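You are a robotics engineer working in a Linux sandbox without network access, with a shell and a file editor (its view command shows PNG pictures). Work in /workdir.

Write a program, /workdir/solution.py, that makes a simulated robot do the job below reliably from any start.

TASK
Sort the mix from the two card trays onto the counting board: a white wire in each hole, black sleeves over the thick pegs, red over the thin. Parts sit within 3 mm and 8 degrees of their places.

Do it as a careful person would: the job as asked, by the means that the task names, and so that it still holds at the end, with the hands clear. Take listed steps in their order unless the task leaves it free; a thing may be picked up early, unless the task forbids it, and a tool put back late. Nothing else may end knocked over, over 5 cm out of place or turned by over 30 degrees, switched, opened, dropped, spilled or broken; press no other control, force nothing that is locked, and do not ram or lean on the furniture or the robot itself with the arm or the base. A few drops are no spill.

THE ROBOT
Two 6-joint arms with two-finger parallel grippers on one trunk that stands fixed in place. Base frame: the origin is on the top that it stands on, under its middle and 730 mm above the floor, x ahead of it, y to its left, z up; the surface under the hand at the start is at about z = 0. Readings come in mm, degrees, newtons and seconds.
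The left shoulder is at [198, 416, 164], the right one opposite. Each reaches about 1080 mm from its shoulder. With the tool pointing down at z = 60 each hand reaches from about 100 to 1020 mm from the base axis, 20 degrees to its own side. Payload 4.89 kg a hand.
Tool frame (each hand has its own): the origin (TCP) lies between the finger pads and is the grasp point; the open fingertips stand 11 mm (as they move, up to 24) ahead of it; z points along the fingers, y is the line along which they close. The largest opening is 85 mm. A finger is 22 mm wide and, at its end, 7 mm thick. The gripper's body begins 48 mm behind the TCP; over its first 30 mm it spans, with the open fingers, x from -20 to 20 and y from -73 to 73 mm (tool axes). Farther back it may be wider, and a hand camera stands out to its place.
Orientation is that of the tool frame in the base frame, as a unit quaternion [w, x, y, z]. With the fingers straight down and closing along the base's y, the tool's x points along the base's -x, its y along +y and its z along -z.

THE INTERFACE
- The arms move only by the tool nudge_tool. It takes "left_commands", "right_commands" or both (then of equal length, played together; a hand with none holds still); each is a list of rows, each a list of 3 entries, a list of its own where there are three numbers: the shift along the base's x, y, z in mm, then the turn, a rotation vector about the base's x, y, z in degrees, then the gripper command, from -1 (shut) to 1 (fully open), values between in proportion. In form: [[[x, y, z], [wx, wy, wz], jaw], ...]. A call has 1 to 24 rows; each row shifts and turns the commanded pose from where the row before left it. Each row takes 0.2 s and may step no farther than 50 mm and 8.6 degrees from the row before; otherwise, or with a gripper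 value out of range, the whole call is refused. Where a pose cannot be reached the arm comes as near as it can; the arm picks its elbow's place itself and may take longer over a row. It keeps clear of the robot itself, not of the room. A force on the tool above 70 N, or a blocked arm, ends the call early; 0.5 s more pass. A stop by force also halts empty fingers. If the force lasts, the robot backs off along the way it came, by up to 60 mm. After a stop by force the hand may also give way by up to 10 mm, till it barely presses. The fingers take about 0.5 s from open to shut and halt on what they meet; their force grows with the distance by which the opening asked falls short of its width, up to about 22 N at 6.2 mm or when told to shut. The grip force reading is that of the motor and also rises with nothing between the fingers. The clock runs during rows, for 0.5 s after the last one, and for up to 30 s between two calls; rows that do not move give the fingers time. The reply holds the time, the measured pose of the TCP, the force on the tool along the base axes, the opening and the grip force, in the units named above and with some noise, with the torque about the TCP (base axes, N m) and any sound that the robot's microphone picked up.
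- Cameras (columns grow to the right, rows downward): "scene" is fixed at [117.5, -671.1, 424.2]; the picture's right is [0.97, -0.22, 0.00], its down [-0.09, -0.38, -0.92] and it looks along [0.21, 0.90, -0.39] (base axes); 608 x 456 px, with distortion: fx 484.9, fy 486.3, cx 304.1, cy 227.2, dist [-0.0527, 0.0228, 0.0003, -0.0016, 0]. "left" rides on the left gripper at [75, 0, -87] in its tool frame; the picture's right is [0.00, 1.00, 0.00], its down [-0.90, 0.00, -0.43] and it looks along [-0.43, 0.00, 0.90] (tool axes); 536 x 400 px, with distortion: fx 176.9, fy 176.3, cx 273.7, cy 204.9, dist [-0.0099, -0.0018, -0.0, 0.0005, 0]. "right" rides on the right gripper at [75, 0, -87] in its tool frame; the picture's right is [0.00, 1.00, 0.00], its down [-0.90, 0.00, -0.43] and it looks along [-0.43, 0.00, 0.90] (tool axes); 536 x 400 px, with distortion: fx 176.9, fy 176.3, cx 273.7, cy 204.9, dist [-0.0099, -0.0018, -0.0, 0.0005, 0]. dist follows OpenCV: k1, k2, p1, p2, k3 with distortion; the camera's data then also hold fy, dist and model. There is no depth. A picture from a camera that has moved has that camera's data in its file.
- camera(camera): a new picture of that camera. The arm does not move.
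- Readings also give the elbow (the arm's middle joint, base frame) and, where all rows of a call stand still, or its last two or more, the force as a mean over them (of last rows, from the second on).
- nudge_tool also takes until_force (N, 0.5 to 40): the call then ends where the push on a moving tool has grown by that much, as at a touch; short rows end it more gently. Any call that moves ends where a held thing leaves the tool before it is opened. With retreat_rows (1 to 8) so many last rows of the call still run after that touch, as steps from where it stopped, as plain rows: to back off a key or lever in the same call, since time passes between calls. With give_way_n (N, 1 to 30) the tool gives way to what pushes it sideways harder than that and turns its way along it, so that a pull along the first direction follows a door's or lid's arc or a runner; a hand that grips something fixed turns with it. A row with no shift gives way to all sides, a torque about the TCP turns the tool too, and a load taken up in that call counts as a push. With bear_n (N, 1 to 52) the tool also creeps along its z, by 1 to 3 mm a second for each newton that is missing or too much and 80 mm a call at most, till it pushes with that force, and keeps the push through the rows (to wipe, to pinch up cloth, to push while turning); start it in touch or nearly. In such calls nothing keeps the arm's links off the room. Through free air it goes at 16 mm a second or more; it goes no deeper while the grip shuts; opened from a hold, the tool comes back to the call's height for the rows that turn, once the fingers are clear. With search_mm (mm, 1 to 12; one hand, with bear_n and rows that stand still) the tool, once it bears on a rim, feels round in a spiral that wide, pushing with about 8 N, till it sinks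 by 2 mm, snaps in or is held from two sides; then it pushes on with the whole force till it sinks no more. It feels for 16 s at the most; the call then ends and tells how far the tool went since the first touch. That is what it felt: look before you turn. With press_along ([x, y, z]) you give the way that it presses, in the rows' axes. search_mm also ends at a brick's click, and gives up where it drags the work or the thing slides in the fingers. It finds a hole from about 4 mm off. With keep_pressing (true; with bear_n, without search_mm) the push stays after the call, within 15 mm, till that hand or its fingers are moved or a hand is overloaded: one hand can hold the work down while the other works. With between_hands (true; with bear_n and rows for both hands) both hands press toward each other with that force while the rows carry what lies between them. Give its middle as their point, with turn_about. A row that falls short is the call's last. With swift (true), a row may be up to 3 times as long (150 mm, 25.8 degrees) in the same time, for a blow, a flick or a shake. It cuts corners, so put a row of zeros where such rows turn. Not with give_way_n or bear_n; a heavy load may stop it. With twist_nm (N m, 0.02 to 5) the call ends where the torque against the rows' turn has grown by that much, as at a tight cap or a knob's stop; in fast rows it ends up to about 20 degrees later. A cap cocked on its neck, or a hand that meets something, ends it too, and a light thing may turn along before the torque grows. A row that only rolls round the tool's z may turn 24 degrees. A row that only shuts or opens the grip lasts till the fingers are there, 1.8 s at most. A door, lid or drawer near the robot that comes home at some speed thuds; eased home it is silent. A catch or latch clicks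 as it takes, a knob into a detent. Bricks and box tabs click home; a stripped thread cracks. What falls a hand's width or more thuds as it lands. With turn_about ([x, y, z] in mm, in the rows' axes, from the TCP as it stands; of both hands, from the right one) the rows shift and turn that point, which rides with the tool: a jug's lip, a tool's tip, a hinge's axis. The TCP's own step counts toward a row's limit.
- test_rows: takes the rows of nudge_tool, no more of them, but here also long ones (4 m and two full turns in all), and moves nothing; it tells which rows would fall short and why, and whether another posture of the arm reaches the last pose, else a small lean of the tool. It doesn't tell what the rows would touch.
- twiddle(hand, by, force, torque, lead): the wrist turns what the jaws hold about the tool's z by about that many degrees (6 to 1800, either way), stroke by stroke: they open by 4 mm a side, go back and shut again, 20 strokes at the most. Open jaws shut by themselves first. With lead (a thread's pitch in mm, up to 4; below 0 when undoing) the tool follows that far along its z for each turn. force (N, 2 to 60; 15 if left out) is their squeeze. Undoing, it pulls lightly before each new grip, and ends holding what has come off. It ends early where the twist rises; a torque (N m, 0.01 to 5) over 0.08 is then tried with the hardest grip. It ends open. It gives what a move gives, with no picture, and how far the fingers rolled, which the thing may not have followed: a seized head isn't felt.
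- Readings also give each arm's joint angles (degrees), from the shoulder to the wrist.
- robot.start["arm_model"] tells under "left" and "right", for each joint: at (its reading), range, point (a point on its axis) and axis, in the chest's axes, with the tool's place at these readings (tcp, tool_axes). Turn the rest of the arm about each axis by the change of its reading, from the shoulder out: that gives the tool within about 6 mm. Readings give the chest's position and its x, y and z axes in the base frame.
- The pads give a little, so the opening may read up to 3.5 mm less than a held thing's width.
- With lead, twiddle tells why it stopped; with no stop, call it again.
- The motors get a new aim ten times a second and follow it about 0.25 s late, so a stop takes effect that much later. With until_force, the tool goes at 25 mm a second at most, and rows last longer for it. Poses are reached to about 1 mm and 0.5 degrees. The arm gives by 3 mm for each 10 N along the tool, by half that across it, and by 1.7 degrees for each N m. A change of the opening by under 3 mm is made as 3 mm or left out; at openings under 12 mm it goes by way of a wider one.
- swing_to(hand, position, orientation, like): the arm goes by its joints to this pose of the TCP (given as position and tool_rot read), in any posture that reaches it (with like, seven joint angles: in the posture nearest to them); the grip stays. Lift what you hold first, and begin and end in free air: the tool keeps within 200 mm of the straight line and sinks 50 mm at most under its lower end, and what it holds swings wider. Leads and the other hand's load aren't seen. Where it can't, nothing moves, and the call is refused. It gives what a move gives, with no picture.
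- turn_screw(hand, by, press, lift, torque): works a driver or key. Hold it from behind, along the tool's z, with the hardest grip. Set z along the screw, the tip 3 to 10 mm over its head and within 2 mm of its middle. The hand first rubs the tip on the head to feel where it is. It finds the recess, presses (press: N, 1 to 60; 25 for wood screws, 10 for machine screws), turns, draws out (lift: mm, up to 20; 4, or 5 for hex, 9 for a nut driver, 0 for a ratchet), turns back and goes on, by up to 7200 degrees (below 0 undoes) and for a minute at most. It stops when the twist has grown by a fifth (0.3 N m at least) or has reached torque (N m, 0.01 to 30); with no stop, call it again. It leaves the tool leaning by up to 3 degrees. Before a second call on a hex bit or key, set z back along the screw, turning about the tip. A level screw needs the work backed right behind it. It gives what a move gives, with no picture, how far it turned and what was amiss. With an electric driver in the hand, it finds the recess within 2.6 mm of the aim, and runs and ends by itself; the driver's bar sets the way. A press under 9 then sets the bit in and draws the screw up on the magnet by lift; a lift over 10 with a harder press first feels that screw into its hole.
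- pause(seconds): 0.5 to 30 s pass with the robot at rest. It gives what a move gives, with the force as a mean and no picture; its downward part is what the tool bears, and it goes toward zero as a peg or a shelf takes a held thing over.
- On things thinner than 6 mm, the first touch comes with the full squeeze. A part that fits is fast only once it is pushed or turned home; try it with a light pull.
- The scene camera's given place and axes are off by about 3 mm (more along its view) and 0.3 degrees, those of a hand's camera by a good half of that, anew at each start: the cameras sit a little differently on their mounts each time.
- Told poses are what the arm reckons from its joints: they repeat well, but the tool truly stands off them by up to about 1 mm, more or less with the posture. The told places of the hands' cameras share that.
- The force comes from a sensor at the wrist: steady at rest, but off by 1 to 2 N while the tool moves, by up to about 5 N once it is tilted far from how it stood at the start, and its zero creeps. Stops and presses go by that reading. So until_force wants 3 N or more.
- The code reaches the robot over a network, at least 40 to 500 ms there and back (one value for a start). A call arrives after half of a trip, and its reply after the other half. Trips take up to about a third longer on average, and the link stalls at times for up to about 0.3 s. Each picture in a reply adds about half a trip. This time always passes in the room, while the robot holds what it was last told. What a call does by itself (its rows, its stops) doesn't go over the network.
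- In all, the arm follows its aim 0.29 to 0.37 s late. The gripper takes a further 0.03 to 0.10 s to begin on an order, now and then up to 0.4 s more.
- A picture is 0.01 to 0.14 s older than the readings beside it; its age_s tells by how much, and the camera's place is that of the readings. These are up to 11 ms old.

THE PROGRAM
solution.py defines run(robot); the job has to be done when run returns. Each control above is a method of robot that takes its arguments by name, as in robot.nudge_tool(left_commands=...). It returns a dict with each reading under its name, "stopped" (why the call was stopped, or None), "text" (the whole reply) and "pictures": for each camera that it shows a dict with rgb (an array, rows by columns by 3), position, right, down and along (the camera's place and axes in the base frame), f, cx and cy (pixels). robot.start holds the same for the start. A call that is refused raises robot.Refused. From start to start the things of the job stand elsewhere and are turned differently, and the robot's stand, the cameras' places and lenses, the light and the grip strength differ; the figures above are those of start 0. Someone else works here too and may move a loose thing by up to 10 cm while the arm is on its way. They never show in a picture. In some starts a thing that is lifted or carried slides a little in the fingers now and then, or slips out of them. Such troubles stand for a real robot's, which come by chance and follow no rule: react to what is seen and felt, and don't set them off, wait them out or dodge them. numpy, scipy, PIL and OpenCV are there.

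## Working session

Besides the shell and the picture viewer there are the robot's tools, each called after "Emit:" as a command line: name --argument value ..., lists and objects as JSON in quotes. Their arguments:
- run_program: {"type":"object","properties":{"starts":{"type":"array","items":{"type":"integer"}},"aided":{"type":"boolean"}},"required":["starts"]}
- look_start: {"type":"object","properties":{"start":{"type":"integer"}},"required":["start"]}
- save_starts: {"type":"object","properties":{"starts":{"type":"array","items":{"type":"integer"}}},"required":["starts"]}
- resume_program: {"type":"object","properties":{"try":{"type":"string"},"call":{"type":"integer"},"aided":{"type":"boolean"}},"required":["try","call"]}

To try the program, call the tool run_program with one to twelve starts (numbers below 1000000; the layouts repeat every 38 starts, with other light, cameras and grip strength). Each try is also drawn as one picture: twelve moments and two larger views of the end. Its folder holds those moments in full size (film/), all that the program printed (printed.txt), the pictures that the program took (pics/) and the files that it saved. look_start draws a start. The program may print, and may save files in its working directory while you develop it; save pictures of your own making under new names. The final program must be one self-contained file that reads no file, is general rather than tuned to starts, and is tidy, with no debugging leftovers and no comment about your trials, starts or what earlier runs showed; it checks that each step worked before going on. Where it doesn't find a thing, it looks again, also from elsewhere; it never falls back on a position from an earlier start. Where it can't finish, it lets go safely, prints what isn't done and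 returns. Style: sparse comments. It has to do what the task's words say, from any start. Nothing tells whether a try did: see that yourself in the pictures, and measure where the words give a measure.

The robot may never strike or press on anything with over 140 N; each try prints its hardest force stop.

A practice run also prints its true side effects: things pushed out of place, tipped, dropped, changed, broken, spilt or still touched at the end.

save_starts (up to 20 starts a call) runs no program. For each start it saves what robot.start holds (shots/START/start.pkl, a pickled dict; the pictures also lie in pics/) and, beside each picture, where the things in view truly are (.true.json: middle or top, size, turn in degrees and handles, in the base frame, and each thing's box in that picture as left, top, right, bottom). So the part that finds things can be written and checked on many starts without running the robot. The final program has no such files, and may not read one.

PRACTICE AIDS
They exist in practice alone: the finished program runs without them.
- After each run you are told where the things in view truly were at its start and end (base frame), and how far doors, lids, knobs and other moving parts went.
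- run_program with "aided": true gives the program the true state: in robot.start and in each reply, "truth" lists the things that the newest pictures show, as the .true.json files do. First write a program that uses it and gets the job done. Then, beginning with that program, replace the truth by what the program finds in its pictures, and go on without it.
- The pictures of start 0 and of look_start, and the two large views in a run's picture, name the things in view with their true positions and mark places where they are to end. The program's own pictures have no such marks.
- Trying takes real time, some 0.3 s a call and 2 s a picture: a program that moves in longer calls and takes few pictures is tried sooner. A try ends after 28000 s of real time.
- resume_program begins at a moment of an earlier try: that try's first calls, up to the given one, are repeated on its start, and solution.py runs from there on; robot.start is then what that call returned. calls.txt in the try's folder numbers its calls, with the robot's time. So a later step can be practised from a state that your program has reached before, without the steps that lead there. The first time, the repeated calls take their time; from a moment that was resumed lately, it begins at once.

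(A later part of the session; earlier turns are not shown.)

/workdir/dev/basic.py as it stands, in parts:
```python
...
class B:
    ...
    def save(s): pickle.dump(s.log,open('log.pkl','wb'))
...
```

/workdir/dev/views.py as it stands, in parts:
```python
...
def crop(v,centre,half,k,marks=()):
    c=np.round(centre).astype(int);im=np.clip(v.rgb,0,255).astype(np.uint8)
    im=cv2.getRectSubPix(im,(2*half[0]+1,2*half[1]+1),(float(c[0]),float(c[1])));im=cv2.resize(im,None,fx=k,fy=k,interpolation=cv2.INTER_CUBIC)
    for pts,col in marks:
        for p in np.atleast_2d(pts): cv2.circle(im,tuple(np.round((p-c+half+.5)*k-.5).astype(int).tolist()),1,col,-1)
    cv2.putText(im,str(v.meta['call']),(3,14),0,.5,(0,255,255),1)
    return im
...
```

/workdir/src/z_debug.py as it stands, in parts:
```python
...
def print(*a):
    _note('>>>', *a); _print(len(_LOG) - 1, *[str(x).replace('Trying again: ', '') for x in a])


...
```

```bash
cd /workdir; sed -n 1250,1645p solution.py
```

```text
    part: Part
    sign: int       # which end of the part is to go down
    lean: float     # of the fingers, from square to the part
    twist: float
    hold: float     # of the pads' lowest point from the other end

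    @property
    def axis(self):
        return self.sign * self.part.axis

    @property
    def azimuth(self):
        return azimuth_of(self.axis) * (not self.part.standing) + self.twist

    @property
    def opening(self):
        return self.part.kind.opening + 8 * self.part.faint

    @property
    def pitch(self):
        return self.lean + np.degrees(np.arcsin(self.axis[2]))

    def load(self, pose):
        """The part in tool axes once the fingers have shut on it at this pose."""
        centre, axis = pose.local(self.part.centre), self.axis @ pose.R
        aligned = unit(axis * [1, 0, 1])
        centre += (self.part.kind.length / 2 - self.hold) * (aligned - axis)
        return Part(self.part.kind, centre * [1, 0, 1], aligned)


class Planner:
    def __init__(self, room, hands):
        self.room, self.hands = room, hands

    def grasp_pose(self, grasp):
        part, kind, R = grasp.part, grasp.part.kind, leaning(grasp.azimuth, grasp.pitch)
        corner = (part.centre + (grasp.hold - kind.length / 2) * grasp.axis
                  + (kind.radius + 2.6) * unit(np.cross(R[:, 1], grasp.axis)))
        pose = Pose(corner - R @ (PAD_CORNERS[0] * [np.clip(grasp.lean / 11, -1, 1), 1, 1]), R)
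        return pose.moved(max(0.0, FLOOR_GAP - self.floor_gap(grasp, pose)) * Z)

    def floor_gap(self, grasp, pose):
        return pose(PAD_CORNERS)[:, 2].min() - self.room.ground(grasp.part.centre)

    def viewpoint(self, grasp):
        """The pose from which the part shows ahead of the fingers."""
        back = 0.53 * max(0.0, PLACING_LEANS[0] - grasp.pitch) * heading(grasp.azimuth)
        return self.grasp_pose(grasp).moved(HOVER * Z + back)

    def grasp_gap(self, grasp):
        pose = self.grasp_pose(grasp)
        poses = [pose.moved(z * Z) for z in (max(0.0, 4 - self.floor_gap(grasp, pose)), 9, 18, HOVER)]
        return self.room.gap_along(grasp.hand, poses + [self.viewpoint(grasp)], grasp.opening, grasp.part)

    def grasps(self, part, leans):
        """Ways to take a part, the best first."""
        kind, rated = part.kind, []
        if part.standing:
            ways, holds = [(1, [twist]) for twist in range(0, 360, 15)], [kind.holds[0] - 4]
        else:
            ways = [(sign, (0, 8, -8, 15, -15)) for sign in (1, -1)]
            holds = [kind.length / 2] if leans is CARRYING_LEANS else kind.holds
        for hand, lean, (sign, twists) in product(self.hands, leans, ways):
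            for twist, (rank, hold) in product(twists, enumerate(holds)):
                grasp = Grasp(hand, part, sign, lean, twist, hold)
                gap, strain = self.grasp_gap(grasp)
                if gap > 0:
                    awkward = 0.2 * (abs(abs(lean) - leans[0]) + abs(twist) * (not part.standing)) + 0.4 * rank
                    far = hand is not nearer_hand(self.hands, part.centre)
                    rated.append((awkward + 2 * max(0, 3.5 - gap) + strain + 8 * far, grasp))
                if gap > 3.5:
                    break
        return [grasp for _, grasp in sorted(rated, key=lambda pair: pair[0])]

    def place_pose(self, board, slot, load, azimuth, height):
        """The tool pose that holds the load upright with its lower end this high over the slot."""
        lean = np.degrees(np.arctan2(load.axis[2], -load.axis[0]))
        R = leaning(azimuth_of(board.R[:, 0]) + azimuth + 180, lean - 90)
        return Pose(board(slot.at(height)) - R @ load.tip, R)

    def hover_pose(self, slot, load, azimuth):
        return self.place_pose(self.room.board, slot, load, azimuth, slot.kind.mouth + ABOVE_MOUTH + 15)

    def release_height(self, slot, load):
        """How low the load's end can go before it or the fingertips are nearly down."""
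        overhang = ((PAD_CORNERS - load.tip) @ load.axis).max()
        return max(slot.kind.mouth - slot.kind.depth, (STRIP_TOP if slot.kind is WIRE else BOARD_TOP) + 3 + overhang)

    def retreat(self, pose):
        back = -unit(pose.R[:, 2] * [1, 1, 0])
        return [pose.moved(a * back + b * Z) for a, b in ((6, 4), (18, 12), (33, 21), (48, 30))]

    def placing_gap(self, hand, slot, load, azimuth):
        heights = np.linspace(slot.kind.mouth + ABOVE_MOUTH + 15, self.release_height(slot, load), 3)
        poses = [self.place_pose(self.room.board, slot, load, azimuth, height) for height in heights]
        return self.room.gap_along(hand, poses + self.retreat(poses[-1]), slot.kind.opening, slot)

    def placing(self, hand, load, start):
        """A slot for the load and the direction from which the hand can come to it, or None."""
        room, kind = self.room, load.kind
        slots = room.vacant(kind)[::-1 if hand.side == "left" else 1]
        share = max(1, sum(p.kind is kind and nearer_hand(self.hands, p.centre) is hand for p in room.loose)
                    + (hand.load is not None))
        # Each hand fills its share of a row from the middle outward, so that it needn't reach over parts.
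        for slot in sorted(slots[:share][::-1] + slots[share:], key=lambda slot: slot.misses // 2):
            rated = []
            for azimuth in range(-130, 131, 5):
                gap, strain = self.placing_gap(hand, slot, load, azimuth)
                if gap > WORK_GAP:
                    rated.append((abs(azimuth) / 60 + max(0, 5 - gap) + strain, azimuth))
            for _, azimuth in sorted(rated)[:8:4]:
                if room.route(hand, start, self.hover_pose(slot, load, azimuth), kind.opening, load):
                    return slot, azimuth
        return None

    def can_get_to(self, grasp):
        return self.room.route(grasp.hand, grasp.hand.pose, self.viewpoint(grasp), grasp.opening)

    def direct_grasps(self, part):
        """Grasps with which the part can go straight to its place."""
        if part.centre[2] - self.room.ground(part.centre) < 3:
            return
        for grasp in self.grasps(part, PLACING_LEANS)[:8]:
            pose = self.grasp_pose(grasp)
            if self.placing(grasp.hand, grasp.load(pose), pose.moved((HOVER + 8) * Z)) and self.can_get_to(grasp):
                yield grasp

    def transfer(self, part):
        """A grasp, and the same for a place in a tray from where the part can go straight to the board; or None."""
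        room, kind = self.room, part.kind
        grasps = [] if part.standing else list(islice(filter(self.can_get_to, self.grasps(part, CARRYING_LEANS)), 4))
        columns, yaws = ((0,), (0, 180, 25, -25, 155, -155)) if kind is WIRE else ((-62, 62), range(0, 360, 45))
        spots = [room.settle(kind, tray([x, y, 0]), tray.R @ heading(yaw))
                 for tray, x, y, yaw in product(room.trays, columns, (0, -60, 60), yaws)]
        for spot in sorted(spots, key=lambda spot: np.linalg.norm(spot.centre - part.centre)):
            if not room.misses(spot) and all(np.linalg.norm(spot.centre - p.centre) > 45 for p in room.loose):
                for grasp in grasps:
                    laid = replace(grasp, part=spot)
                    if self.grasp_gap(laid)[0] > 0:
                        if next(self.direct_grasps(spot), None):
                            return grasp, laid
                        break
        return None

    def choose(self, kind):
        """The next grasp and, if the part has to be laid elsewhere first, where."""
        busy = max(self.hands, key=lambda hand: np.linalg.norm(hand.pose.p - hand.home.p))
        misses = self.room.misses
        parts = [part for part in self.room.loose if part.kind is kind and misses(part) < 6]
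        parts.sort(key=lambda part: (misses(part), nearer_hand(self.hands, part.centre) is not busy))
        for part in parts:
            nearer_hand(self.hands, part.centre).other.go_home()
            transfer = misses(part) in (2, 4) and self.transfer(part)
            grasps = [] if transfer else list(islice(self.direct_grasps(part), 1 + misses(part)))
            if transfer or grasps:
                return transfer or (grasps[-1], None)
        for hand in self.hands:
            hand.go_home()
        return next(filter(None, map(self.transfer, parts)), None)


# ---------------------------------------------------------------- the job

HOPS = [r * heading(a) for r, step in ((2, 60), (4, 45)) for a in range(0, 360, step)]
MOST_MOVES = 80


class Job:
    def __init__(self, robot):
        self.room = Room()
        reading = dict(robot.start)
        self.hands = [Hand(robot, reading, self.room, side) for side in SIDES]
        self.hands[0].other, self.hands[1].other = self.hands[::-1]
        self.lookout, self.planner = Lookout(self.room, self.hands), Planner(self.room, self.hands)
        self.search, self.moves = self.lookout.search(), 0

    def confirm(self, view, part):
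        """Check that a part is still there, and correct its direction and its place across that."""
        seen, _, explained = fit_loose(view, part)
        along = (seen.centre - part.centre) @ part.axis
        centre = seen.centre - along * part.axis
        if explained < 0.42 or np.linalg.norm(centre - part.centre) > 8 or abs(along) > part.kind.length / 3:
            raise Setback(f"the {part.kind.name} isn't where it was")
        part.centre, part.axis = centre, seen.axis

    def pick(self, grasp):
        planner, hand, part, kind = self.planner, grasp.hand, grasp.part, grasp.part.kind
        hand.other.go_home()
        hand.asked = grasp.opening
        hand.travel(planner.viewpoint(grasp))
        if not part.faint:
            self.confirm(hand.look(), part)
        pose = planner.grasp_pose(grasp)
        way = line(hand.pose, pose.moved((HOVER - 6) * Z), 15)
        if planner.grasp_gap(grasp)[0] < -1 or not hand.reaches(way + line(way[-1], pose, 8)):
            raise Setback(f"no room to take the {kind.name}")
        hand.play(way)
        if hand.play(line(hand.pose, pose.moved(3 * Z), 4), guard=4):
            raise Setback("the fingers met something")
        error = 0.0
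        if planner.floor_gap(grasp, pose) < 1:
            touched = hand.play(line(hand.pose, pose.moved(-4 * Z), 0.6), guard=3)
            error = planner.floor_gap(grasp, hand.pose)
            if not touched or abs(error) > 2.5:
                raise Setback("the floor isn't where it should be")
            hand.shift((-WIRE_PRESS if kind is WIRE else FLOOR_GAP) * Z)
        elif hand.play(line(hand.pose, pose, 1), guard=4):
            raise Setback("the fingers met something")
        if not hand.take(kind):
            raise Setback(f"the fingers missed the {kind.name}")
        hand.load, hand.origin = grasp.load(hand.pose.moved(-error * Z)), hand.pose
        self.room.loose.remove(part)
        self.search = self.lookout.search()
        hand.play([hand.pose.moved(z * Z) for z in (2, 6, 14, 24, HOVER + 8)])

    def lay(self, hand, pose):
        hand.travel(pose.moved((HOVER + 8) * Z), rest=1)
        if not hand.play(line(hand.pose, pose.moved(8 * Z), 4), guard=3):
            hand.play(line(hand.pose, pose, 1), guard=3)
        hand.let_go()
        hand.shift(HOVER * Z, step=8)

    def check_load(self, hand, view):
        kind = hand.load.kind
        load = hand.holds(kind) and hand.load if kind is WIRE else gauge(view, hand.pose, hand.load)
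        if not load:
            raise Setback(f"the {kind.name} isn't in the fingers as it was")
        hand.load = load

    def insert(self, hand, mouth, goal):
        """Lower the load into a hole or over a peg, following their chamfers. Tells whether it met nothing."""
        tip, aim, hops = hand.load.tip, mouth, iter(HOPS)

        def depth():
            return mouth[2] - hand.pose(tip)[2]

        for attempt in range(14 if hand.load.kind is WIRE else 3):
            hand.trim(tip, aim)
            hand.play([], rest=3)
            unloaded = hand.force
            if not (hand.shift((depth() - 5) * Z, 0.6, guard=6) or hand.shift((depth() - goal) * Z, 1.2, guard=6)):
                return attempt == 0
            for _ in range(round(goal) + 5):
                hand.shift(-Z, rest=3)
                push = hand.force - unloaded
                if push[2] > 3.5 or depth() > goal - 0.5:
                    break
            if depth() > 0.6 * goal:
                return False
            if np.linalg.norm(push[:2]) > 0.7:
                aim = hand.pose(tip) + 0.8 * unit(push * [1, 1, 0])
            else:
                aim = mouth + next(hops)
            hand.shift((max(depth(), 0) + 3.5) * Z)
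        raise Setback(f"the {hand.load.kind.name} didn't go in")

    def approach(self, hand):
        """Bring the load over a vacant place. Returns that, the hand's direction and the board as seen from there."""
        room, planner, kind = self.room, self.planner, hand.load.kind
        for _ in range(5):
            placing = planner.placing(hand, hand.load, hand.pose)
            if placing is None:
                break
            slot, azimuth = placing
            hover = planner.hover_pose(slot, hand.load, azimuth)
            try:
                hand.travel(hover, rest=0)
                hand.play(line(hand.pose, hover.moved(-15 * Z), 5), rest=2)
            except Slip:
                if hand.holds(kind):
                    continue
                raise
            view = hand.look()
            self.check_load(hand, view)
            board, share = refit_board(view, room.board)
            if share < 0.4:
                slot.misses += 1
                raise Setback("the board isn't where it was")
            if planner.placing_gap(hand, slot, hand.load, azimuth)[0] > -1:
                return slot, azimuth, board
            hand.shift(15 * Z)
        raise Setback(f"no way to a place for the {kind.name}")

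    def place(self, hand):
        planner, kind = self.planner, hand.load.kind
        slot, azimuth, board = self.approach(hand)
        slot.misses += 1
        goal = kind.mouth - planner.release_height(slot, hand.load)
        if goal < 6:
            raise Setback(f"the {kind.name} sits badly in the fingers")
        above = planner.place_pose(board, slot, hand.load, azimuth, kind.mouth + 4)
        if hand.play(line(hand.pose, above, 5), 1, guard=5):
            raise Setback(f"the {kind.name} met something")
        mouth = board(slot.at(kind.mouth))
        smooth = False
        with suppress(Slip):
            smooth = self.insert(hand, mouth, goal)
        if kind is BLACK or not smooth:
            self.check_load(hand, hand.look())
        miss = hand.pose(hand.load.tip) - mouth
        if miss[2] > -3 or kind is not WIRE and np.linalg.norm(miss[:2]) > 0.4 * kind.radius + 1.5:
            raise Setback(f"the {kind.name} isn't in its place")
        hand.let_go()
        slot.filled = True
        hand.play(planner.retreat(hand.pose), rest=2)
        view = hand.look()
        if not is_seated(view, refit_board(view, board)[0], slot):
            self.lookout.inspect()
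        if not slot.filled:
            raise Setback(f"the {kind.name} doesn't show in its place")

    def recover(self, hand, part):
        """Lay down what the hand still holds, get clear and look at how things stand."""
        where = hand.pose.p
        for _ in range(5):
            with suppress(Setback):
                if hand.load and not hand.holds(hand.load.kind):
                    hand.load, where = None, hand.pose.p
                if hand.pose.p[2] < self.room.ground(hand.pose.p) + 50:
                    hand.shift(30 * Z, step=6)
                if hand.load:
                    self.lay(hand, hand.origin)
                break
        else:
            raise Setback(f"the {hand.side} hand is stuck")
        self.room.missed.append(replace(part))
        if part not in self.room.loose:
            self.room.loose.append(part)
        if np.linalg.norm((where - self.room.board.p)[:2]) < 180:
            self.lookout.inspect()
        elif np.linalg.norm(where - part.centre) > 100:
            self.lookout.scan(where)
        self.lookout.scan(part.centre, CLOSE_UP if part.faint else OVERVIEW)

    def move(self, grasp, laid):
        hand = grasp.hand
        self.moves += 1
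        try:
            self.pick(grasp)
            if laid:
                self.lay(hand, self.planner.grasp_pose(laid))
                self.room.loose.append(laid.part)
                self.lookout.scan(laid.part.centre)
            else:
                self.place(hand)
        except Setback as setback:
            print(f"Trying again: {setback}.")
            self.recover(hand, grasp.part)

    def fill(self, kind):
        while self.room.vacant(kind) and self.moves < MOST_MOVES:
            plan = self.planner.choose(kind)
            if plan:
                self.move(*plan)
            elif not next(self.search, False):
                return

    def work(self):
        for x, height in ((345, 400), (325, 430), (365, 380)):
            try:
                self.lookout.survey(x, height)
                break
            except Setback as setback:
                print(f"Looking again: {setback}.")
        if self.room.clutter is None:
            raise Setback("the work wasn't found")
        for _ in range(3):
            for kind in KINDS:
                self.fill(kind)
            self.lookout.inspect()
            if not any(map(self.room.vacant, KINDS)):
                return

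    def finish(self):
        for hand in self.hands:
            with suppress(Setback):
                if hand.load:
                    hand.shift(-(hand.pose.p[2] - 10) * Z, step=4, guard=4)
                    hand.let_go()
                    hand.shift(60 * Z)
            with suppress(Setback):
                hand.go_home()
        missing = [f"{len(slots)} x {kind.name}" for kind in KINDS if (slots := self.room.vacant(kind))]
        print(f"Not done: {', '.join(missing)} not in place." if missing else "All parts are in place.")


def run(robot):
    job = Job(robot)
    try:
        job.work()
    except Setback as setback:
        print(f"Giving up: {setback}.")
    job.finish()
```

Emit:
run_program --starts '[30415,30455,30494,30534,30573,30613,30652,30691,30730,30769,30786,30853]'

```text
start 30415: the program ran to its end; ended at 937 s after 380 calls; force stops 0; side effects: none; picture: runs/038_start30415/film.png
truly, at the start (base frame, mm): white wire offcut middle [376.0, 603.0, 13.0], turned -156.0 degrees; black rubber sleeve middle [435.0, 630.0, 10.0], turned -137.0 degrees; red plastic sleeve middle [461.0, 571.0, 8.0], turned -137.0 degrees; white wire offcut middle [397.0, 543.0, 13.0], turned 21.0 degrees; black rubber sleeve middle [485.0, 508.0, 10.0], turned -137.0 degrees; black rubber sleeve middle [325.0, 550.0, 10.0], turned -137.0 degrees; white wire offcut middle [426.0, 483.0, 13.0], turned -157.0 degrees; red plastic sleeve middle [354.0, 477.0, 8.0], turned -137.0 degrees; red plastic sleeve middle [186.0, -57.0, 8.0], turned 35.0 degrees; white wire offcut middle [251.0, -42.0, 13.0], turned 36.0 degrees; black rubber sleeve middle [320.0, -45.0, 10.0], turned 36.0 degrees; black rubber sleeve middle [205.0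, -123.0, 10.0], turned 36.0 degrees; white wire offcut middle [271.0, -105.0, 13.0], turned -164.0 degrees; red plastic sleeve middle [343.0, -119.0, 8.0], turned 36.0 degrees; white wire offcut middle [286.0, -165.0, 13.0], turned 18.0 degrees; black rubber sleeve middle [225.0, -188.0, 10.0], turned 35.0 degrees
truly, at the end (base frame, mm): black rubber sleeve middle [383.0, 263.0, 29.0], turned -77.0 degrees; red plastic sleeve middle [333.0, 263.0, 26.0], turned -82.0 degrees; white wire offcut middle [438.0, 262.0, 43.0], turned -95.0 degrees; black rubber sleeve middle [383.0, 221.0, 29.0], turned 28.0 degrees; black rubber sleeve middle [383.0, 305.0, 29.0], turned -84.0 degrees; white wire offcut middle [437.0, 305.0, 43.0], turned -96.0 degrees; red plastic sleeve middle [333.0, 221.0, 26.0], turned 35.0 degrees; red plastic sleeve middle [333.0, 179.0, 26.0], turned 85.0 degrees; white wire offcut middle [436.0, 137.0, 43.0], turned 0.0 degrees; black rubber sleeve middle [383.0, 179.0, 29.0], turned 78.0 degrees; black rubber sleeve middle [383.0, 137.0, 29.0], turned 72.0 degrees; white wire offcut middle [437.0, 179.0, 43.0], turned 99.0 degrees; red plastic sleeve middle [333.0, 137.0, 26.0], turned 62.0 degrees; white wire offcut middle [437.0, 95.0, 43.0], turned 67.0 degrees; black rubber sleeve middle [383.0, 95.0, 29.0], turned 4.0 degrees; card tray middle [401.0, 542.0, 10.0], turned -67.0 degrees
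All parts are in place.

start 30455: the program ran to its end; ended at 757 s after 388 calls; force stops 0; side effects: none; picture: runs/038_start30455/film.png
truly, at the start (base frame, mm): white wire offcut middle [331.0, 618.0, 13.0], turned -149.0 degrees; black rubber sleeve middle [387.0, 651.0, 10.0], turned -130.0 degrees; red plastic sleeve middle [419.0, 596.0, 8.0], turned -131.0 degrees; white wire offcut middle [359.0, 560.0, 13.0], turned 28.0 degrees; black rubber sleeve middle [450.0, 535.0, 10.0], turned -130.0 degrees; black rubber sleeve middle [287.0, 559.0, 10.0], turned -130.0 degrees; white wire offcut middle [394.0, 505.0, 13.0], turned -150.0 degrees; red plastic sleeve middle [323.0, 491.0, 8.0], turned -130.0 degrees; red plastic sleeve middle [231.0, -52.0, 8.0], turned 30.0 degrees; white wire offcut middle [297.0, -44.0, 13.0], turned 30.0 degrees; black rubber sleeve middle [366.0, -53.0, 10.0], turned 30.0 degrees; black rubber sleeve middle [243.0, -119.0, 10.0], turned 30.0 degrees; white wire offcut middle [311.0, -108.0, 13.0], turned -170.0 degrees; red plastic sleeve middle [381.0, -130.0, 8.0], turned 30.0 degrees; white wire offcut middle [320.0, -170.0, 13.0], turned 12.0 degrees; black rubber sleeve middle [257.0, -186.0, 10.0], turned 30.0 degrees
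truly, at the end (base frame, mm): white wire offcut middle [436.0, 221.0, 43.0], turned 24.0 degrees; black rubber sleeve middle [383.0, 263.0, 29.0], turned -81.0 degrees; red plastic sleeve middle [333.0, 263.0, 26.0], turned -96.0 degrees; white wire offcut middle [437.0, 305.0, 43.0], turned -85.0 degrees; black rubber sleeve middle [383.0, 221.0, 29.0], turned 22.0 degrees; black rubber sleeve middle [383.0, 305.0, 29.0], turned -83.0 degrees; white wire offcut middle [437.0, 263.0, 43.0], turned -7.0 degrees; red plastic sleeve middle [333.0, 221.0, 26.0], turned 49.0 degrees; red plastic sleeve middle [333.0, 179.0, 26.0], turned 85.0 degrees; white wire offcut middle [437.0, 95.0, 43.0], turned 70.0 degrees; black rubber sleeve middle [383.0, 179.0, 29.0], turned 73.0 degrees; black rubber sleeve middle [383.0, 95.0, 29.0], turned 67.0 degrees; white wire offcut middle [437.0, 137.0, 43.0], turned 69.0 degrees; red plastic sleeve middle [333.0, 137.0, 26.0], turned 72.0 degrees; white wire offcut middle [437.0, 179.0, 43.0], turned 5.0 degrees; black rubber sleeve middle [383.0, 137.0, 29.0], turned 74.0 degrees
All parts are in place.

start 30494: the program ran to its end; ended at 755 s after 387 calls; force stops 0; side effects: none; picture: runs/038_start30494/film.png
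truly, at the start (base frame, mm): white wire offcut middle [329.0, 607.0, 13.0], turned 167.0 degrees; black rubber sleeve middle [392.0, 592.0, 10.0], turned -174.0 degrees; red plastic sleeve middle [378.0, 530.0, 8.0], turned -174.0 degrees; black rubber sleeve middle [359.0, 465.0, 10.0], turned -174.0 degrees; black rubber sleeve middle [257.0, 595.0, 10.0], turned -174.0 degrees; white wire offcut middle [297.0, 481.0, 13.0], turned 166.0 degrees; red plastic sleeve middle [236.0, 520.0, 8.0], turned -174.0 degrees; red plastic sleeve middle [269.0, -62.0, 8.0], turned 22.0 degrees; white wire offcut middle [335.0, -62.0, 13.0], turned 23.0 degrees; black rubber sleeve middle [403.0, -80.0, 10.0], turned 22.0 degrees; black rubber sleeve middle [272.0, -130.0, 10.0], turned 22.0 degrees; white wire offcut middle [341.0, -128.0, 13.0], turned -177.0 degrees; red plastic sleeve middle [408.0, -158.0, 8.0], turned 23.0 degrees; white wire offcut middle [342.0, -190.0, 13.0], turned 5.0 degrees; black rubber sleeve middle [278.0, -198.0, 10.0], turned 22.0 degrees; leaflet middle [637.0, 175.0, 133.0], turned -89.0 degrees
truly, at the end (base frame, mm): white wire offcut middle [437.0, 306.0, 43.0], turned -85.0 degrees; black rubber sleeve middle [383.0, 221.0, 29.0], turned 25.0 degrees; red plastic sleeve middle [333.0, 263.0, 26.0], turned -84.0 degrees; black rubber sleeve middle [383.0, 263.0, 29.0], turned -90.0 degrees; black rubber sleeve middle [383.0, 305.0, 29.0], turned -92.0 degrees; white wire offcut middle [436.0, 221.0, 43.0], turned 21.0 degrees; red plastic sleeve middle [333.0, 221.0, 26.0], turned 26.0 degrees; red plastic sleeve middle [333.0, 179.0, 26.0], turned 84.0 degrees; white wire offcut middle [437.0, 95.0, 43.0], turned 70.0 degrees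; black rubber sleeve middle [383.0, 95.0, 29.0], turned 77.0 degrees; black rubber sleeve middle [383.0, 179.0, 29.0], turned 82.0 degrees; white wire offcut middle [437.0, 137.0, 43.0], turned 0.0 degrees; red plastic sleeve middle [333.0, 137.0, 26.0], turned 87.0 degrees; white wire offcut middle [437.0, 179.0, 43.0], turned 1.0 degrees; black rubber sleeve middle [383.0, 137.0, 29.0], turned 75.0 degrees; card tray middle [312.0, 544.0, 10.0], turned -105.0 degrees
All parts are in place.

start 30534: the program ran to its end; ended at 891 s after 404 calls; force stops 0; side effects: none; picture: runs/038_start30534/film.png
truly, at the start (base frame, mm): white wire offcut middle [289.0, 599.0, 13.0], turned 177.0 degrees; black rubber sleeve middle [354.0, 596.0, 10.0], turned -164.0 degrees; red plastic sleeve middle [351.0, 532.0, 8.0], turned -164.0 degrees; white wire offcut middle [281.0, 536.0, 13.0], turned -5.0 degrees; black rubber sleeve middle [343.0, 465.0, 10.0], turned -164.0 degrees; black rubber sleeve middle [219.0, 574.0, 10.0], turned -164.0 degrees; white wire offcut middle [280.0, 469.0, 13.0], turned 177.0 degrees; red plastic sleeve middle [213.0, 497.0, 8.0], turned -164.0 degrees; red plastic sleeve middle [247.0, -6.0, 8.0], turned 16.0 degrees; white wire offcut middle [313.0, -14.0, 13.0], turned 16.0 degrees; black rubber sleeve middle [378.0, -39.0, 10.0], turned 16.0 degrees; black rubber sleeve middle [243.0, -74.0, 10.0], turned 16.0 degrees; white wire offcut middle [311.0, -80.0, 13.0], turned 176.0 degrees; red plastic sleeve middle [375.0, -117.0, 8.0], turned 16.0 degrees; white wire offcut middle [305.0, -142.0, 13.0], turned -1.0 degrees; black rubber sleeve middle [240.0, -142.0, 10.0], turned 16.0 degrees
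truly, at the end (base frame, mm): 
Trying again: the fingers missed the red sleeve.
All parts are in place.

start 30573: the program ran to its end; ended at 772 s after 393 calls; force stops 0; side effects: none; picture: runs/038_start30573/film.png
truly, at the start (base frame, mm): white wire offcut middle [305.0, 613.0, 13.0], turned 174.0 degrees; black rubber sleeve middle [370.0, 606.0, 10.0], turned -167.0 degrees; red plastic sleeve middle [363.0, 543.0, 8.0], turned -167.0 degrees; white wire offcut middle [293.0, 550.0, 13.0], turned -9.0 degrees; black rubber sleeve middle [352.0, 476.0, 10.0], turned -167.0 degrees; black rubber sleeve middle [235.0, 593.0, 10.0], turned -167.0 degrees; white wire offcut middle [288.0, 484.0, 13.0], turned 173.0 degrees; red plastic sleeve middle [223.0, 516.0, 8.0], turned -167.0 degrees; red plastic sleeve middle [168.0, -74.0, 8.0], turned 55.0 degrees; white wire offcut middle [224.0, -38.0, 13.0], turned 55.0 degrees; black rubber sleeve middle [290.0, -17.0, 10.0], turned 55.0 degrees; black rubber sleeve middle [207.0, -129.0, 10.0], turned 55.0 degrees; white wire offcut middle [264.0, -91.0, 13.0], turned -145.0 degrees; red plastic sleeve middle [337.0, -80.0, 8.0], turned 55.0 degrees; white wire offcut middle [298.0, -142.0, 13.0], turned 37.0 degrees; black rubber sleeve middle [248.0, -184.0, 10.0], turned 55.0 degrees
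truly, at the end (base frame, mm): 
All parts are in place.

start 30613: the program ran to its end; ended at 710 s after 402 calls; force stops 0; side effects: none; picture: runs/038_start30613/film.png
truly, at the start (base frame, mm): white wire offcut middle [328.0, 556.0, 13.0], turned -158.0 degrees; black rubber sleeve middle [388.0, 581.0, 10.0], turned -139.0 degrees; red plastic sleeve middle [412.0, 521.0, 8.0], turned -139.0 degrees; white wire offcut middle [347.0, 495.0, 13.0], turned 19.0 degrees; black rubber sleeve middle [433.0, 457.0, 10.0], turned -139.0 degrees; black rubber sleeve middle [275.0, 505.0, 10.0], turned -139.0 degrees; white wire offcut middle [373.0, 435.0, 13.0], turned -159.0 degrees; red plastic sleeve middle [301.0, 431.0, 8.0], turned -139.0 degrees; red plastic sleeve middle [275.0, -18.0, 8.0], turned -7.0 degrees; white wire offcut middle [333.0, -50.0, 13.0], turned -7.0 degrees; black rubber sleeve middle [383.0, -98.0, 10.0], turned -7.0 degrees; black rubber sleeve middle [245.0, -78.0, 10.0], turned -7.0 degrees; white wire offcut middle [306.0, -110.0, 13.0], turned 153.0 degrees; red plastic sleeve middle [350.0, -169.0, 8.0], turned -7.0 degrees; white wire offcut middle [276.0, -165.0, 13.0], turned -24.0 degrees; black rubber sleeve middle [216.0, -140.0, 10.0], turned -7.0 degrees
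truly, at the end (base frame, mm): white wire offcut middle [436.0, 304.0, 43.0], turned -91.0 degrees; black rubber sleeve middle [383.0, 221.0, 29.0], turned 43.0 degrees; red plastic sleeve middle [333.0, 263.0, 26.0], turned -86.0 degrees; white wire offcut middle [437.0, 264.0, 43.0], turned -95.0 degrees; black rubber sleeve middle [383.0, 263.0, 29.0], turned -71.0 degrees; black rubber sleeve middle [383.0, 304.0, 29.0], turned -83.0 degrees; white wire offcut middle [436.0, 220.0, 43.0], turned -24.0 degrees; red plastic sleeve middle [333.0, 221.0, 26.0], turned 25.0 degrees; red plastic sleeve middle [333.0, 179.0, 26.0], turned 65.0 degrees; white wire offcut middle [437.0, 95.0, 43.0], turned 70.0 degrees; black rubber sleeve middle [383.0, 179.0, 29.0], turned 72.0 degrees; black rubber sleeve middle [383.0, 137.0, 29.0], turned -17.0 degrees; white wire offcut middle [437.0, 137.0, 43.0], turned 0.0 degrees; red plastic sleeve middle [333.0, 136.0, 26.0], turned 72.0 degrees; white wire offcut middle [437.0, 178.0, 43.0], turned 5.0 degrees; black rubber sleeve middle [383.0, 95.0, 29.0], turned 139.0 degrees
All parts are in place.

start 30652: the program ran to its end; ended at 870 s after 397 calls; force stops 0; side effects: none; picture: runs/038_start30652/film.png
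truly, at the start (base frame, mm): white wire offcut middle [359.0, 612.0, 13.0], turned 161.0 degrees; black rubber sleeve middle [421.0, 591.0, 10.0], turned 180.0 degrees; red plastic sleeve middle [399.0, 530.0, 8.0], turned 180.0 degrees; white wire offcut middle [333.0, 553.0, 13.0], turned -22.0 degrees; black rubber sleeve middle [373.0, 467.0, 10.0], turned 180.0 degrees; black rubber sleeve middle [286.0, 608.0, 10.0], turned 180.0 degrees; white wire offcut middle [313.0, 490.0, 13.0], turned 160.0 degrees; red plastic sleeve middle [257.0, 536.0, 8.0], turned 180.0 degrees; red plastic sleeve middle [277.0, -58.0, 8.0], turned 26.0 degrees; white wire offcut middle [343.0, -54.0, 13.0], turned 26.0 degrees; black rubber sleeve middle [412.0, -68.0, 10.0], turned 26.0 degrees; black rubber sleeve middle [285.0, -126.0, 10.0], turned 26.0 degrees; white wire offcut middle [354.0, -119.0, 13.0], turned -174.0 degrees; red plastic sleeve middle [422.0, -145.0, 8.0], turned 26.0 degrees; white wire offcut middle [359.0, -181.0, 13.0], turned 9.0 degrees; black rubber sleeve middle [295.0, -193.0, 10.0], turned 26.0 degrees
truly, at the end (base frame, mm): 
All parts are in place.

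start 30691: the program ran to its end; ended at 838 s after 409 calls; force stops 0; side effects: none; picture: runs/038_start30691/film.png
truly, at the start (base frame, mm): white wire offcut middle [273.0, 583.0, 13.0], turned -144.0 degrees; black rubber sleeve middle [326.0, 621.0, 10.0], turned -125.0 degrees; red plastic sleeve middle [363.0, 570.0, 8.0], turned -125.0 degrees; white wire offcut middle [306.0, 529.0, 13.0], turned 33.0 degrees; black rubber sleeve middle [400.0, 512.0, 10.0], turned -125.0 degrees; black rubber sleeve middle [234.0, 521.0, 10.0], turned -125.0 degrees; white wire offcut middle [347.0, 476.0, 13.0], turned -145.0 degrees; red plastic sleeve middle [277.0, 456.0, 8.0], turned -125.0 degrees; red plastic sleeve middle [304.0, -130.0, 8.0], turned 43.0 degrees; white wire offcut middle [366.0, -106.0, 13.0], turned 44.0 degrees; black rubber sleeve middle [435.0, -99.0, 10.0], turned 43.0 degrees; black rubber sleeve middle [331.0, -192.0, 10.0], turned 43.0 degrees; white wire offcut middle [395.0, -165.0, 13.0], turned -157.0 degrees; red plastic sleeve middle [468.0, -169.0, 8.0], turned 44.0 degrees; white wire offcut middle [418.0, -223.0, 13.0], turned 26.0 degrees; black rubber sleeve middle [360.0, -254.0, 10.0], turned 43.0 degrees
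truly, at the end (base frame, mm): white wire offcut middle [437.0, 221.0, 43.0], turned -105.0 degrees; black rubber sleeve middle [383.0, 263.0, 29.0], turned -79.0 degrees; red plastic sleeve middle [333.0, 262.0, 26.0], turned -96.0 degrees; white wire offcut middle [437.0, 263.0, 43.0], turned -95.0 degrees; black rubber sleeve middle [383.0, 221.0, 29.0], turned 13.0 degrees; black rubber sleeve middle [383.0, 305.0, 29.0], turned -102.0 degrees; white wire offcut middle [438.0, 305.0, 43.0], turned -141.0 degrees; red plastic sleeve middle [333.0, 221.0, 26.0], turned 38.0 degrees; red plastic sleeve middle [333.0, 179.0, 26.0], turned 93.0 degrees; white wire offcut middle [436.0, 138.0, 43.0], turned -1.0 degrees; black rubber sleeve middle [383.0, 95.0, 29.0], turned 89.0 degrees; black rubber sleeve middle [383.0, 179.0, 29.0], turned 82.0 degrees; white wire offcut middle [437.0, 179.0, 43.0], turned 79.0 degrees; red plastic sleeve middle [333.0, 137.0, 26.0], turned 96.0 degrees; white wire offcut middle [437.0, 95.0, 43.0], turned 69.0 degrees; black rubber sleeve middle [383.0, 137.0, 29.0], turned 75.0 degrees
All parts are in place.

start 30730: the program ran to its end; ended at 814 s after 383 calls; force stops 0; side effects: none; picture: runs/038_start30730/film.png
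truly, at the start (base frame, mm): white wire offcut middle [296.0, 555.0, 13.0], turned -165.0 degrees; black rubber sleeve middle [359.0, 572.0, 10.0], turned -146.0 degrees; red plastic sleeve middle [376.0, 510.0, 8.0], turned -146.0 degrees; white wire offcut middle [308.0, 492.0, 13.0], turned 13.0 degrees; black rubber sleeve middle [390.0, 444.0, 10.0], turned -146.0 degrees; black rubber sleeve middle [238.0, 510.0, 10.0], turned -146.0 degrees; white wire offcut middle [327.0, 429.0, 13.0], turned -165.0 degrees; red plastic sleeve middle [255.0, 434.0, 8.0], turned -146.0 degrees; red plastic sleeve middle [240.0, -4.0, 8.0], turned 6.0 degrees; white wire offcut middle [304.0, -23.0, 13.0], turned 6.0 degrees; black rubber sleeve middle [363.0, -59.0, 10.0], turned 6.0 degrees; black rubber sleeve middle [224.0, -71.0, 10.0], turned 6.0 degrees; white wire offcut middle [291.0, -88.0, 13.0], turned 166.0 degrees; red plastic sleeve middle [347.0, -135.0, 8.0], turned 6.0 degrees; white wire offcut middle [274.0, -148.0, 13.0], turned -11.0 degrees; black rubber sleeve middle [210.0, -137.0, 10.0], turned 6.0 degrees
truly, at the end (base frame, mm): 
All parts are in place.

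start 30769: the program ran to its end; ended at 714 s after 381 calls; force stops 0; side effects: none; picture: runs/038_start30769/film.png
truly, at the start (base frame, mm): white wire offcut middle [378.0, 606.0, 13.0], turned 155.0 degrees; black rubber sleeve middle [437.0, 578.0, 10.0], turned 174.0 degrees; red plastic sleeve middle [410.0, 520.0, 8.0], turned 174.0 degrees; white wire offcut middle [347.0, 550.0, 13.0], turned -28.0 degrees; black rubber sleeve middle [377.0, 461.0, 10.0], turned 174.0 degrees; black rubber sleeve middle [305.0, 610.0, 10.0], turned 174.0 degrees; white wire offcut middle [320.0, 490.0, 13.0], turned 154.0 degrees; red plastic sleeve middle [269.0, 541.0, 8.0], turned 174.0 degrees; red plastic sleeve middle [327.0, -31.0, 8.0], turned 3.0 degrees; white wire offcut middle [389.0, -53.0, 13.0], turned 3.0 degrees; black rubber sleeve middle [447.0, -92.0, 10.0], turned 3.0 degrees; black rubber sleeve middle [307.0, -96.0, 10.0], turned 3.0 degrees; white wire offcut middle [373.0, -117.0, 13.0], turned 163.0 degrees; red plastic sleeve middle [426.0, -167.0, 8.0], turned 3.0 degrees; white wire offcut middle [353.0, -176.0, 13.0], turned -14.0 degrees; black rubber sleeve middle [290.0, -162.0, 10.0], turned 3.0 degrees
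truly, at the end (base frame, mm): 
All parts are in place.

start 30786: the program ran to its end; ended at 878 s after 409 calls; force stops 0; side effects: none; picture: runs/038_start30786/film.png
truly, at the start (base frame, mm): white wire offcut middle [520.0, 488.0, 13.0], turned 126.0 degrees; black rubber sleeve middle [559.0, 436.0, 10.0], turned 145.0 degrees; red plastic sleeve middle [507.0, 398.0, 8.0], turned 145.0 degrees; white wire offcut middle [466.0, 455.0, 13.0], turned -56.0 degrees; black rubber sleeve middle [450.0, 361.0, 10.0], turned 145.0 degrees; black rubber sleeve middle [457.0, 527.0, 10.0], turned 145.0 degrees; white wire offcut middle [414.0, 414.0, 13.0], turned 126.0 degrees; red plastic sleeve middle [392.0, 483.0, 8.0], turned 145.0 degrees; red plastic sleeve middle [154.0, -60.0, 8.0], turned -12.0 degrees; white wire offcut middle [209.0, -97.0, 13.0], turned -11.0 degrees; black rubber sleeve middle [254.0, -150.0, 10.0], turned -12.0 degrees; black rubber sleeve middle [118.0, -118.0, 10.0], turned -12.0 degrees; white wire offcut middle [177.0, -155.0, 13.0], turned 149.0 degrees; red plastic sleeve middle [216.0, -217.0, 8.0], turned -11.0 degrees; white wire offcut middle [143.0, -207.0, 13.0], turned -29.0 degrees; black rubber sleeve middle [85.0, -178.0, 10.0], turned -12.0 degrees
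truly, at the end (base frame, mm): 
All parts are in place.

start 30853: the program ran to its end; ended at 866 s after 427 calls; force stops 0; side effects: none; picture: runs/038_start30853/film.png
truly, at the start (base frame, mm): white wire offcut middle [551.0, 493.0, 13.0], turned 118.0 degrees; black rubber sleeve middle [581.0, 435.0, 10.0], turned 137.0 degrees; red plastic sleeve middle [525.0, 405.0, 8.0], turned 137.0 degrees; white wire offcut middle [492.0, 467.0, 13.0], turned -65.0 degrees; black rubber sleeve middle [463.0, 377.0, 10.0], turned 137.0 degrees; black rubber sleeve middle [494.0, 540.0, 10.0], turned 137.0 degrees; white wire offcut middle [435.0, 435.0, 13.0], turned 117.0 degrees; red plastic sleeve middle [424.0, 506.0, 8.0], turned 137.0 degrees; red plastic sleeve middle [188.0, -38.0, 8.0], turned -28.0 degrees; white wire offcut middle [230.0, -89.0, 13.0], turned -28.0 degrees; black rubber sleeve middle [259.0, -152.0, 10.0], turned -28.0 degrees; black rubber sleeve middle [138.0, -83.0, 10.0], turned -28.0 degrees; white wire offcut middle [183.0, -135.0, 13.0], turned 132.0 degrees; red plastic sleeve middle [202.0, -206.0, 8.0], turned -28.0 degrees; white wire offcut middle [135.0, -175.0, 13.0], turned -46.0 degrees; card tray middle [491.0, 465.0, 10.0], turned -154.0 degrees
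truly, at the end (base frame, mm): white wire offcut middle [454.0, 189.0, 43.0], turned -110.0 degrees; black rubber sleeve middle [356.0, 169.0, 29.0], turned -111.0 degrees; red plastic sleeve middle [351.0, 233.0, 26.0], turned -107.0 degrees; white wire offcut middle [394.0, 131.0, 43.0], turned -114.0 degrees; black rubber sleeve middle [386.0, 198.0, 29.0], turned -139.0 degrees; black rubber sleeve middle [416.0, 228.0, 29.0], turned -92.0 degrees; white wire offcut middle [425.0, 160.0, 43.0], turned -110.0 degrees; red plastic sleeve middle [321.0, 204.0, 26.0], turned -123.0 degrees; red plastic sleeve middle [261.0, 144.0, 26.0], turned 162.0 degrees; white wire offcut middle [306.0, 41.0, 43.0], turned 29.0 degrees; black rubber sleeve middle [297.0, 109.0, 29.0], turned -119.0 degrees; black rubber sleeve middle [267.0, 79.0, 29.0], turned 92.0 degrees; white wire offcut middle [365.0, 101.0, 43.0], turned -78.0 degrees; red plastic sleeve middle [291.0, 174.0, 26.0], turned 82.0 degrees; white wire offcut middle [336.0, 71.0, 43.0], turned 76.0 degrees; black rubber sleeve middle [327.0, 139.0, 29.0], turned -154.0 degrees
Trying again: the black sleeve isn't in its place.
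All parts are in place.
```

```bash
cd /workdir; ls runs/038_start30534; ls runs/038_start30534/film; ls runs/038_start30534/pics | tail -8; python3 -c "
from PIL import Image
im=Image.open('runs/038_start30534/film.png'); print(im.size)
import glob
for f in sorted(glob.glob('runs/038_start30534/film/*'))[-3:]: print(f, Image.open(f).size)"
```

```text
calls.txt
film
film.png
pics
printed.txt
solution.py
00_0s.png
01_30s.png
02_77s.png
03_102s.png
04_155s.png
05_200s.png
06_287s.png
07_358s.png
08_496s.png
09_617s.png
10_808s.png
11_891s.png
441_left.json
441_left.png
449_left.json
449_left.png
451_left.json
451_left.png
453_left.json
453_left.png
(1280, 1000)
runs/038_start30534/film/09_617s.png (640, 400)
runs/038_start30534/film/10_808s.png (640, 400)
runs/038_start30534/film/11_891s.png (640, 400)
```

View /workdir/runs/038_start30534/film.png

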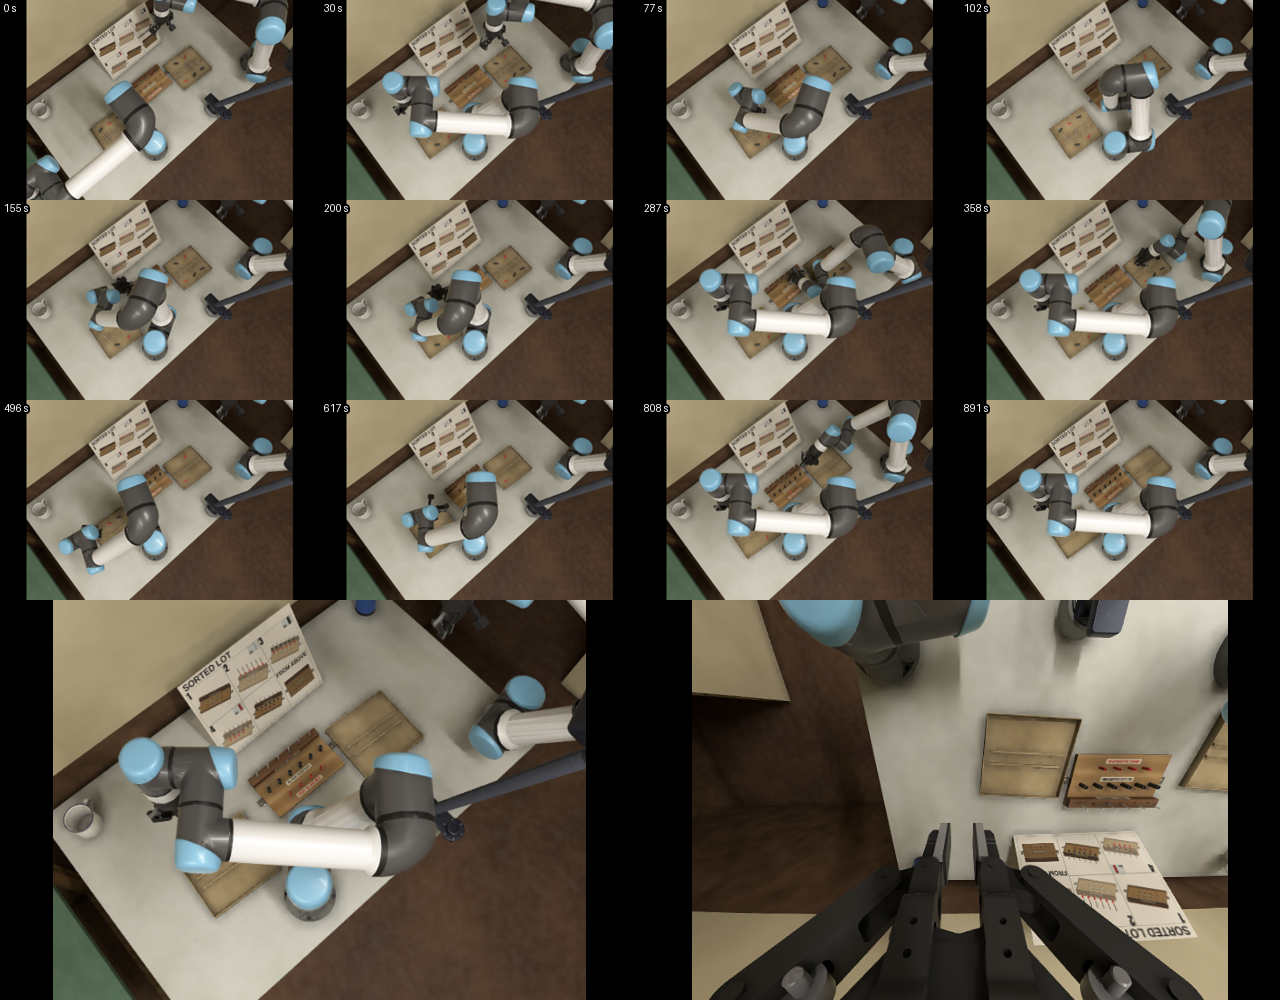

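```bash
cd /workdir; cat > dev/last.py <<'EOF'
import sys, glob, json, numpy as np, cv2
from PIL import Image, ImageDraw
run, out, starts = sys.argv[1], sys.argv[2], sys.argv[3:]
rows=[]
for s in starts:
    fs=sorted(glob.glob(f'runs/{run}_start{s}/pics/*.png'))
    tiles=[]
    for f in fs[-2:]:
        im=Image.open(f).convert('RGB').crop((120,20,430,240)).resize((775,550),Image.LANCZOS)
        ImageDraw.Draw(im).text((5,5),f'{s} {f.split("/")[-1]}',fill=(0,0,255))
        tiles.append(np.array(im))
    rows.append(np.hstack(tiles))
Image.fromarray(np.vstack(rows)).save(out)
EOF
python3 dev/last.py 038 dev/l1.png 30534 30573; python3 dev/last.py 038 dev/l2.png 30652 30730; python3 dev/last.py 038 dev/l3.png 30769 30786; python3 dev/last.py 038 dev/l4.png 30415 30494
```

```text
(no output)
```

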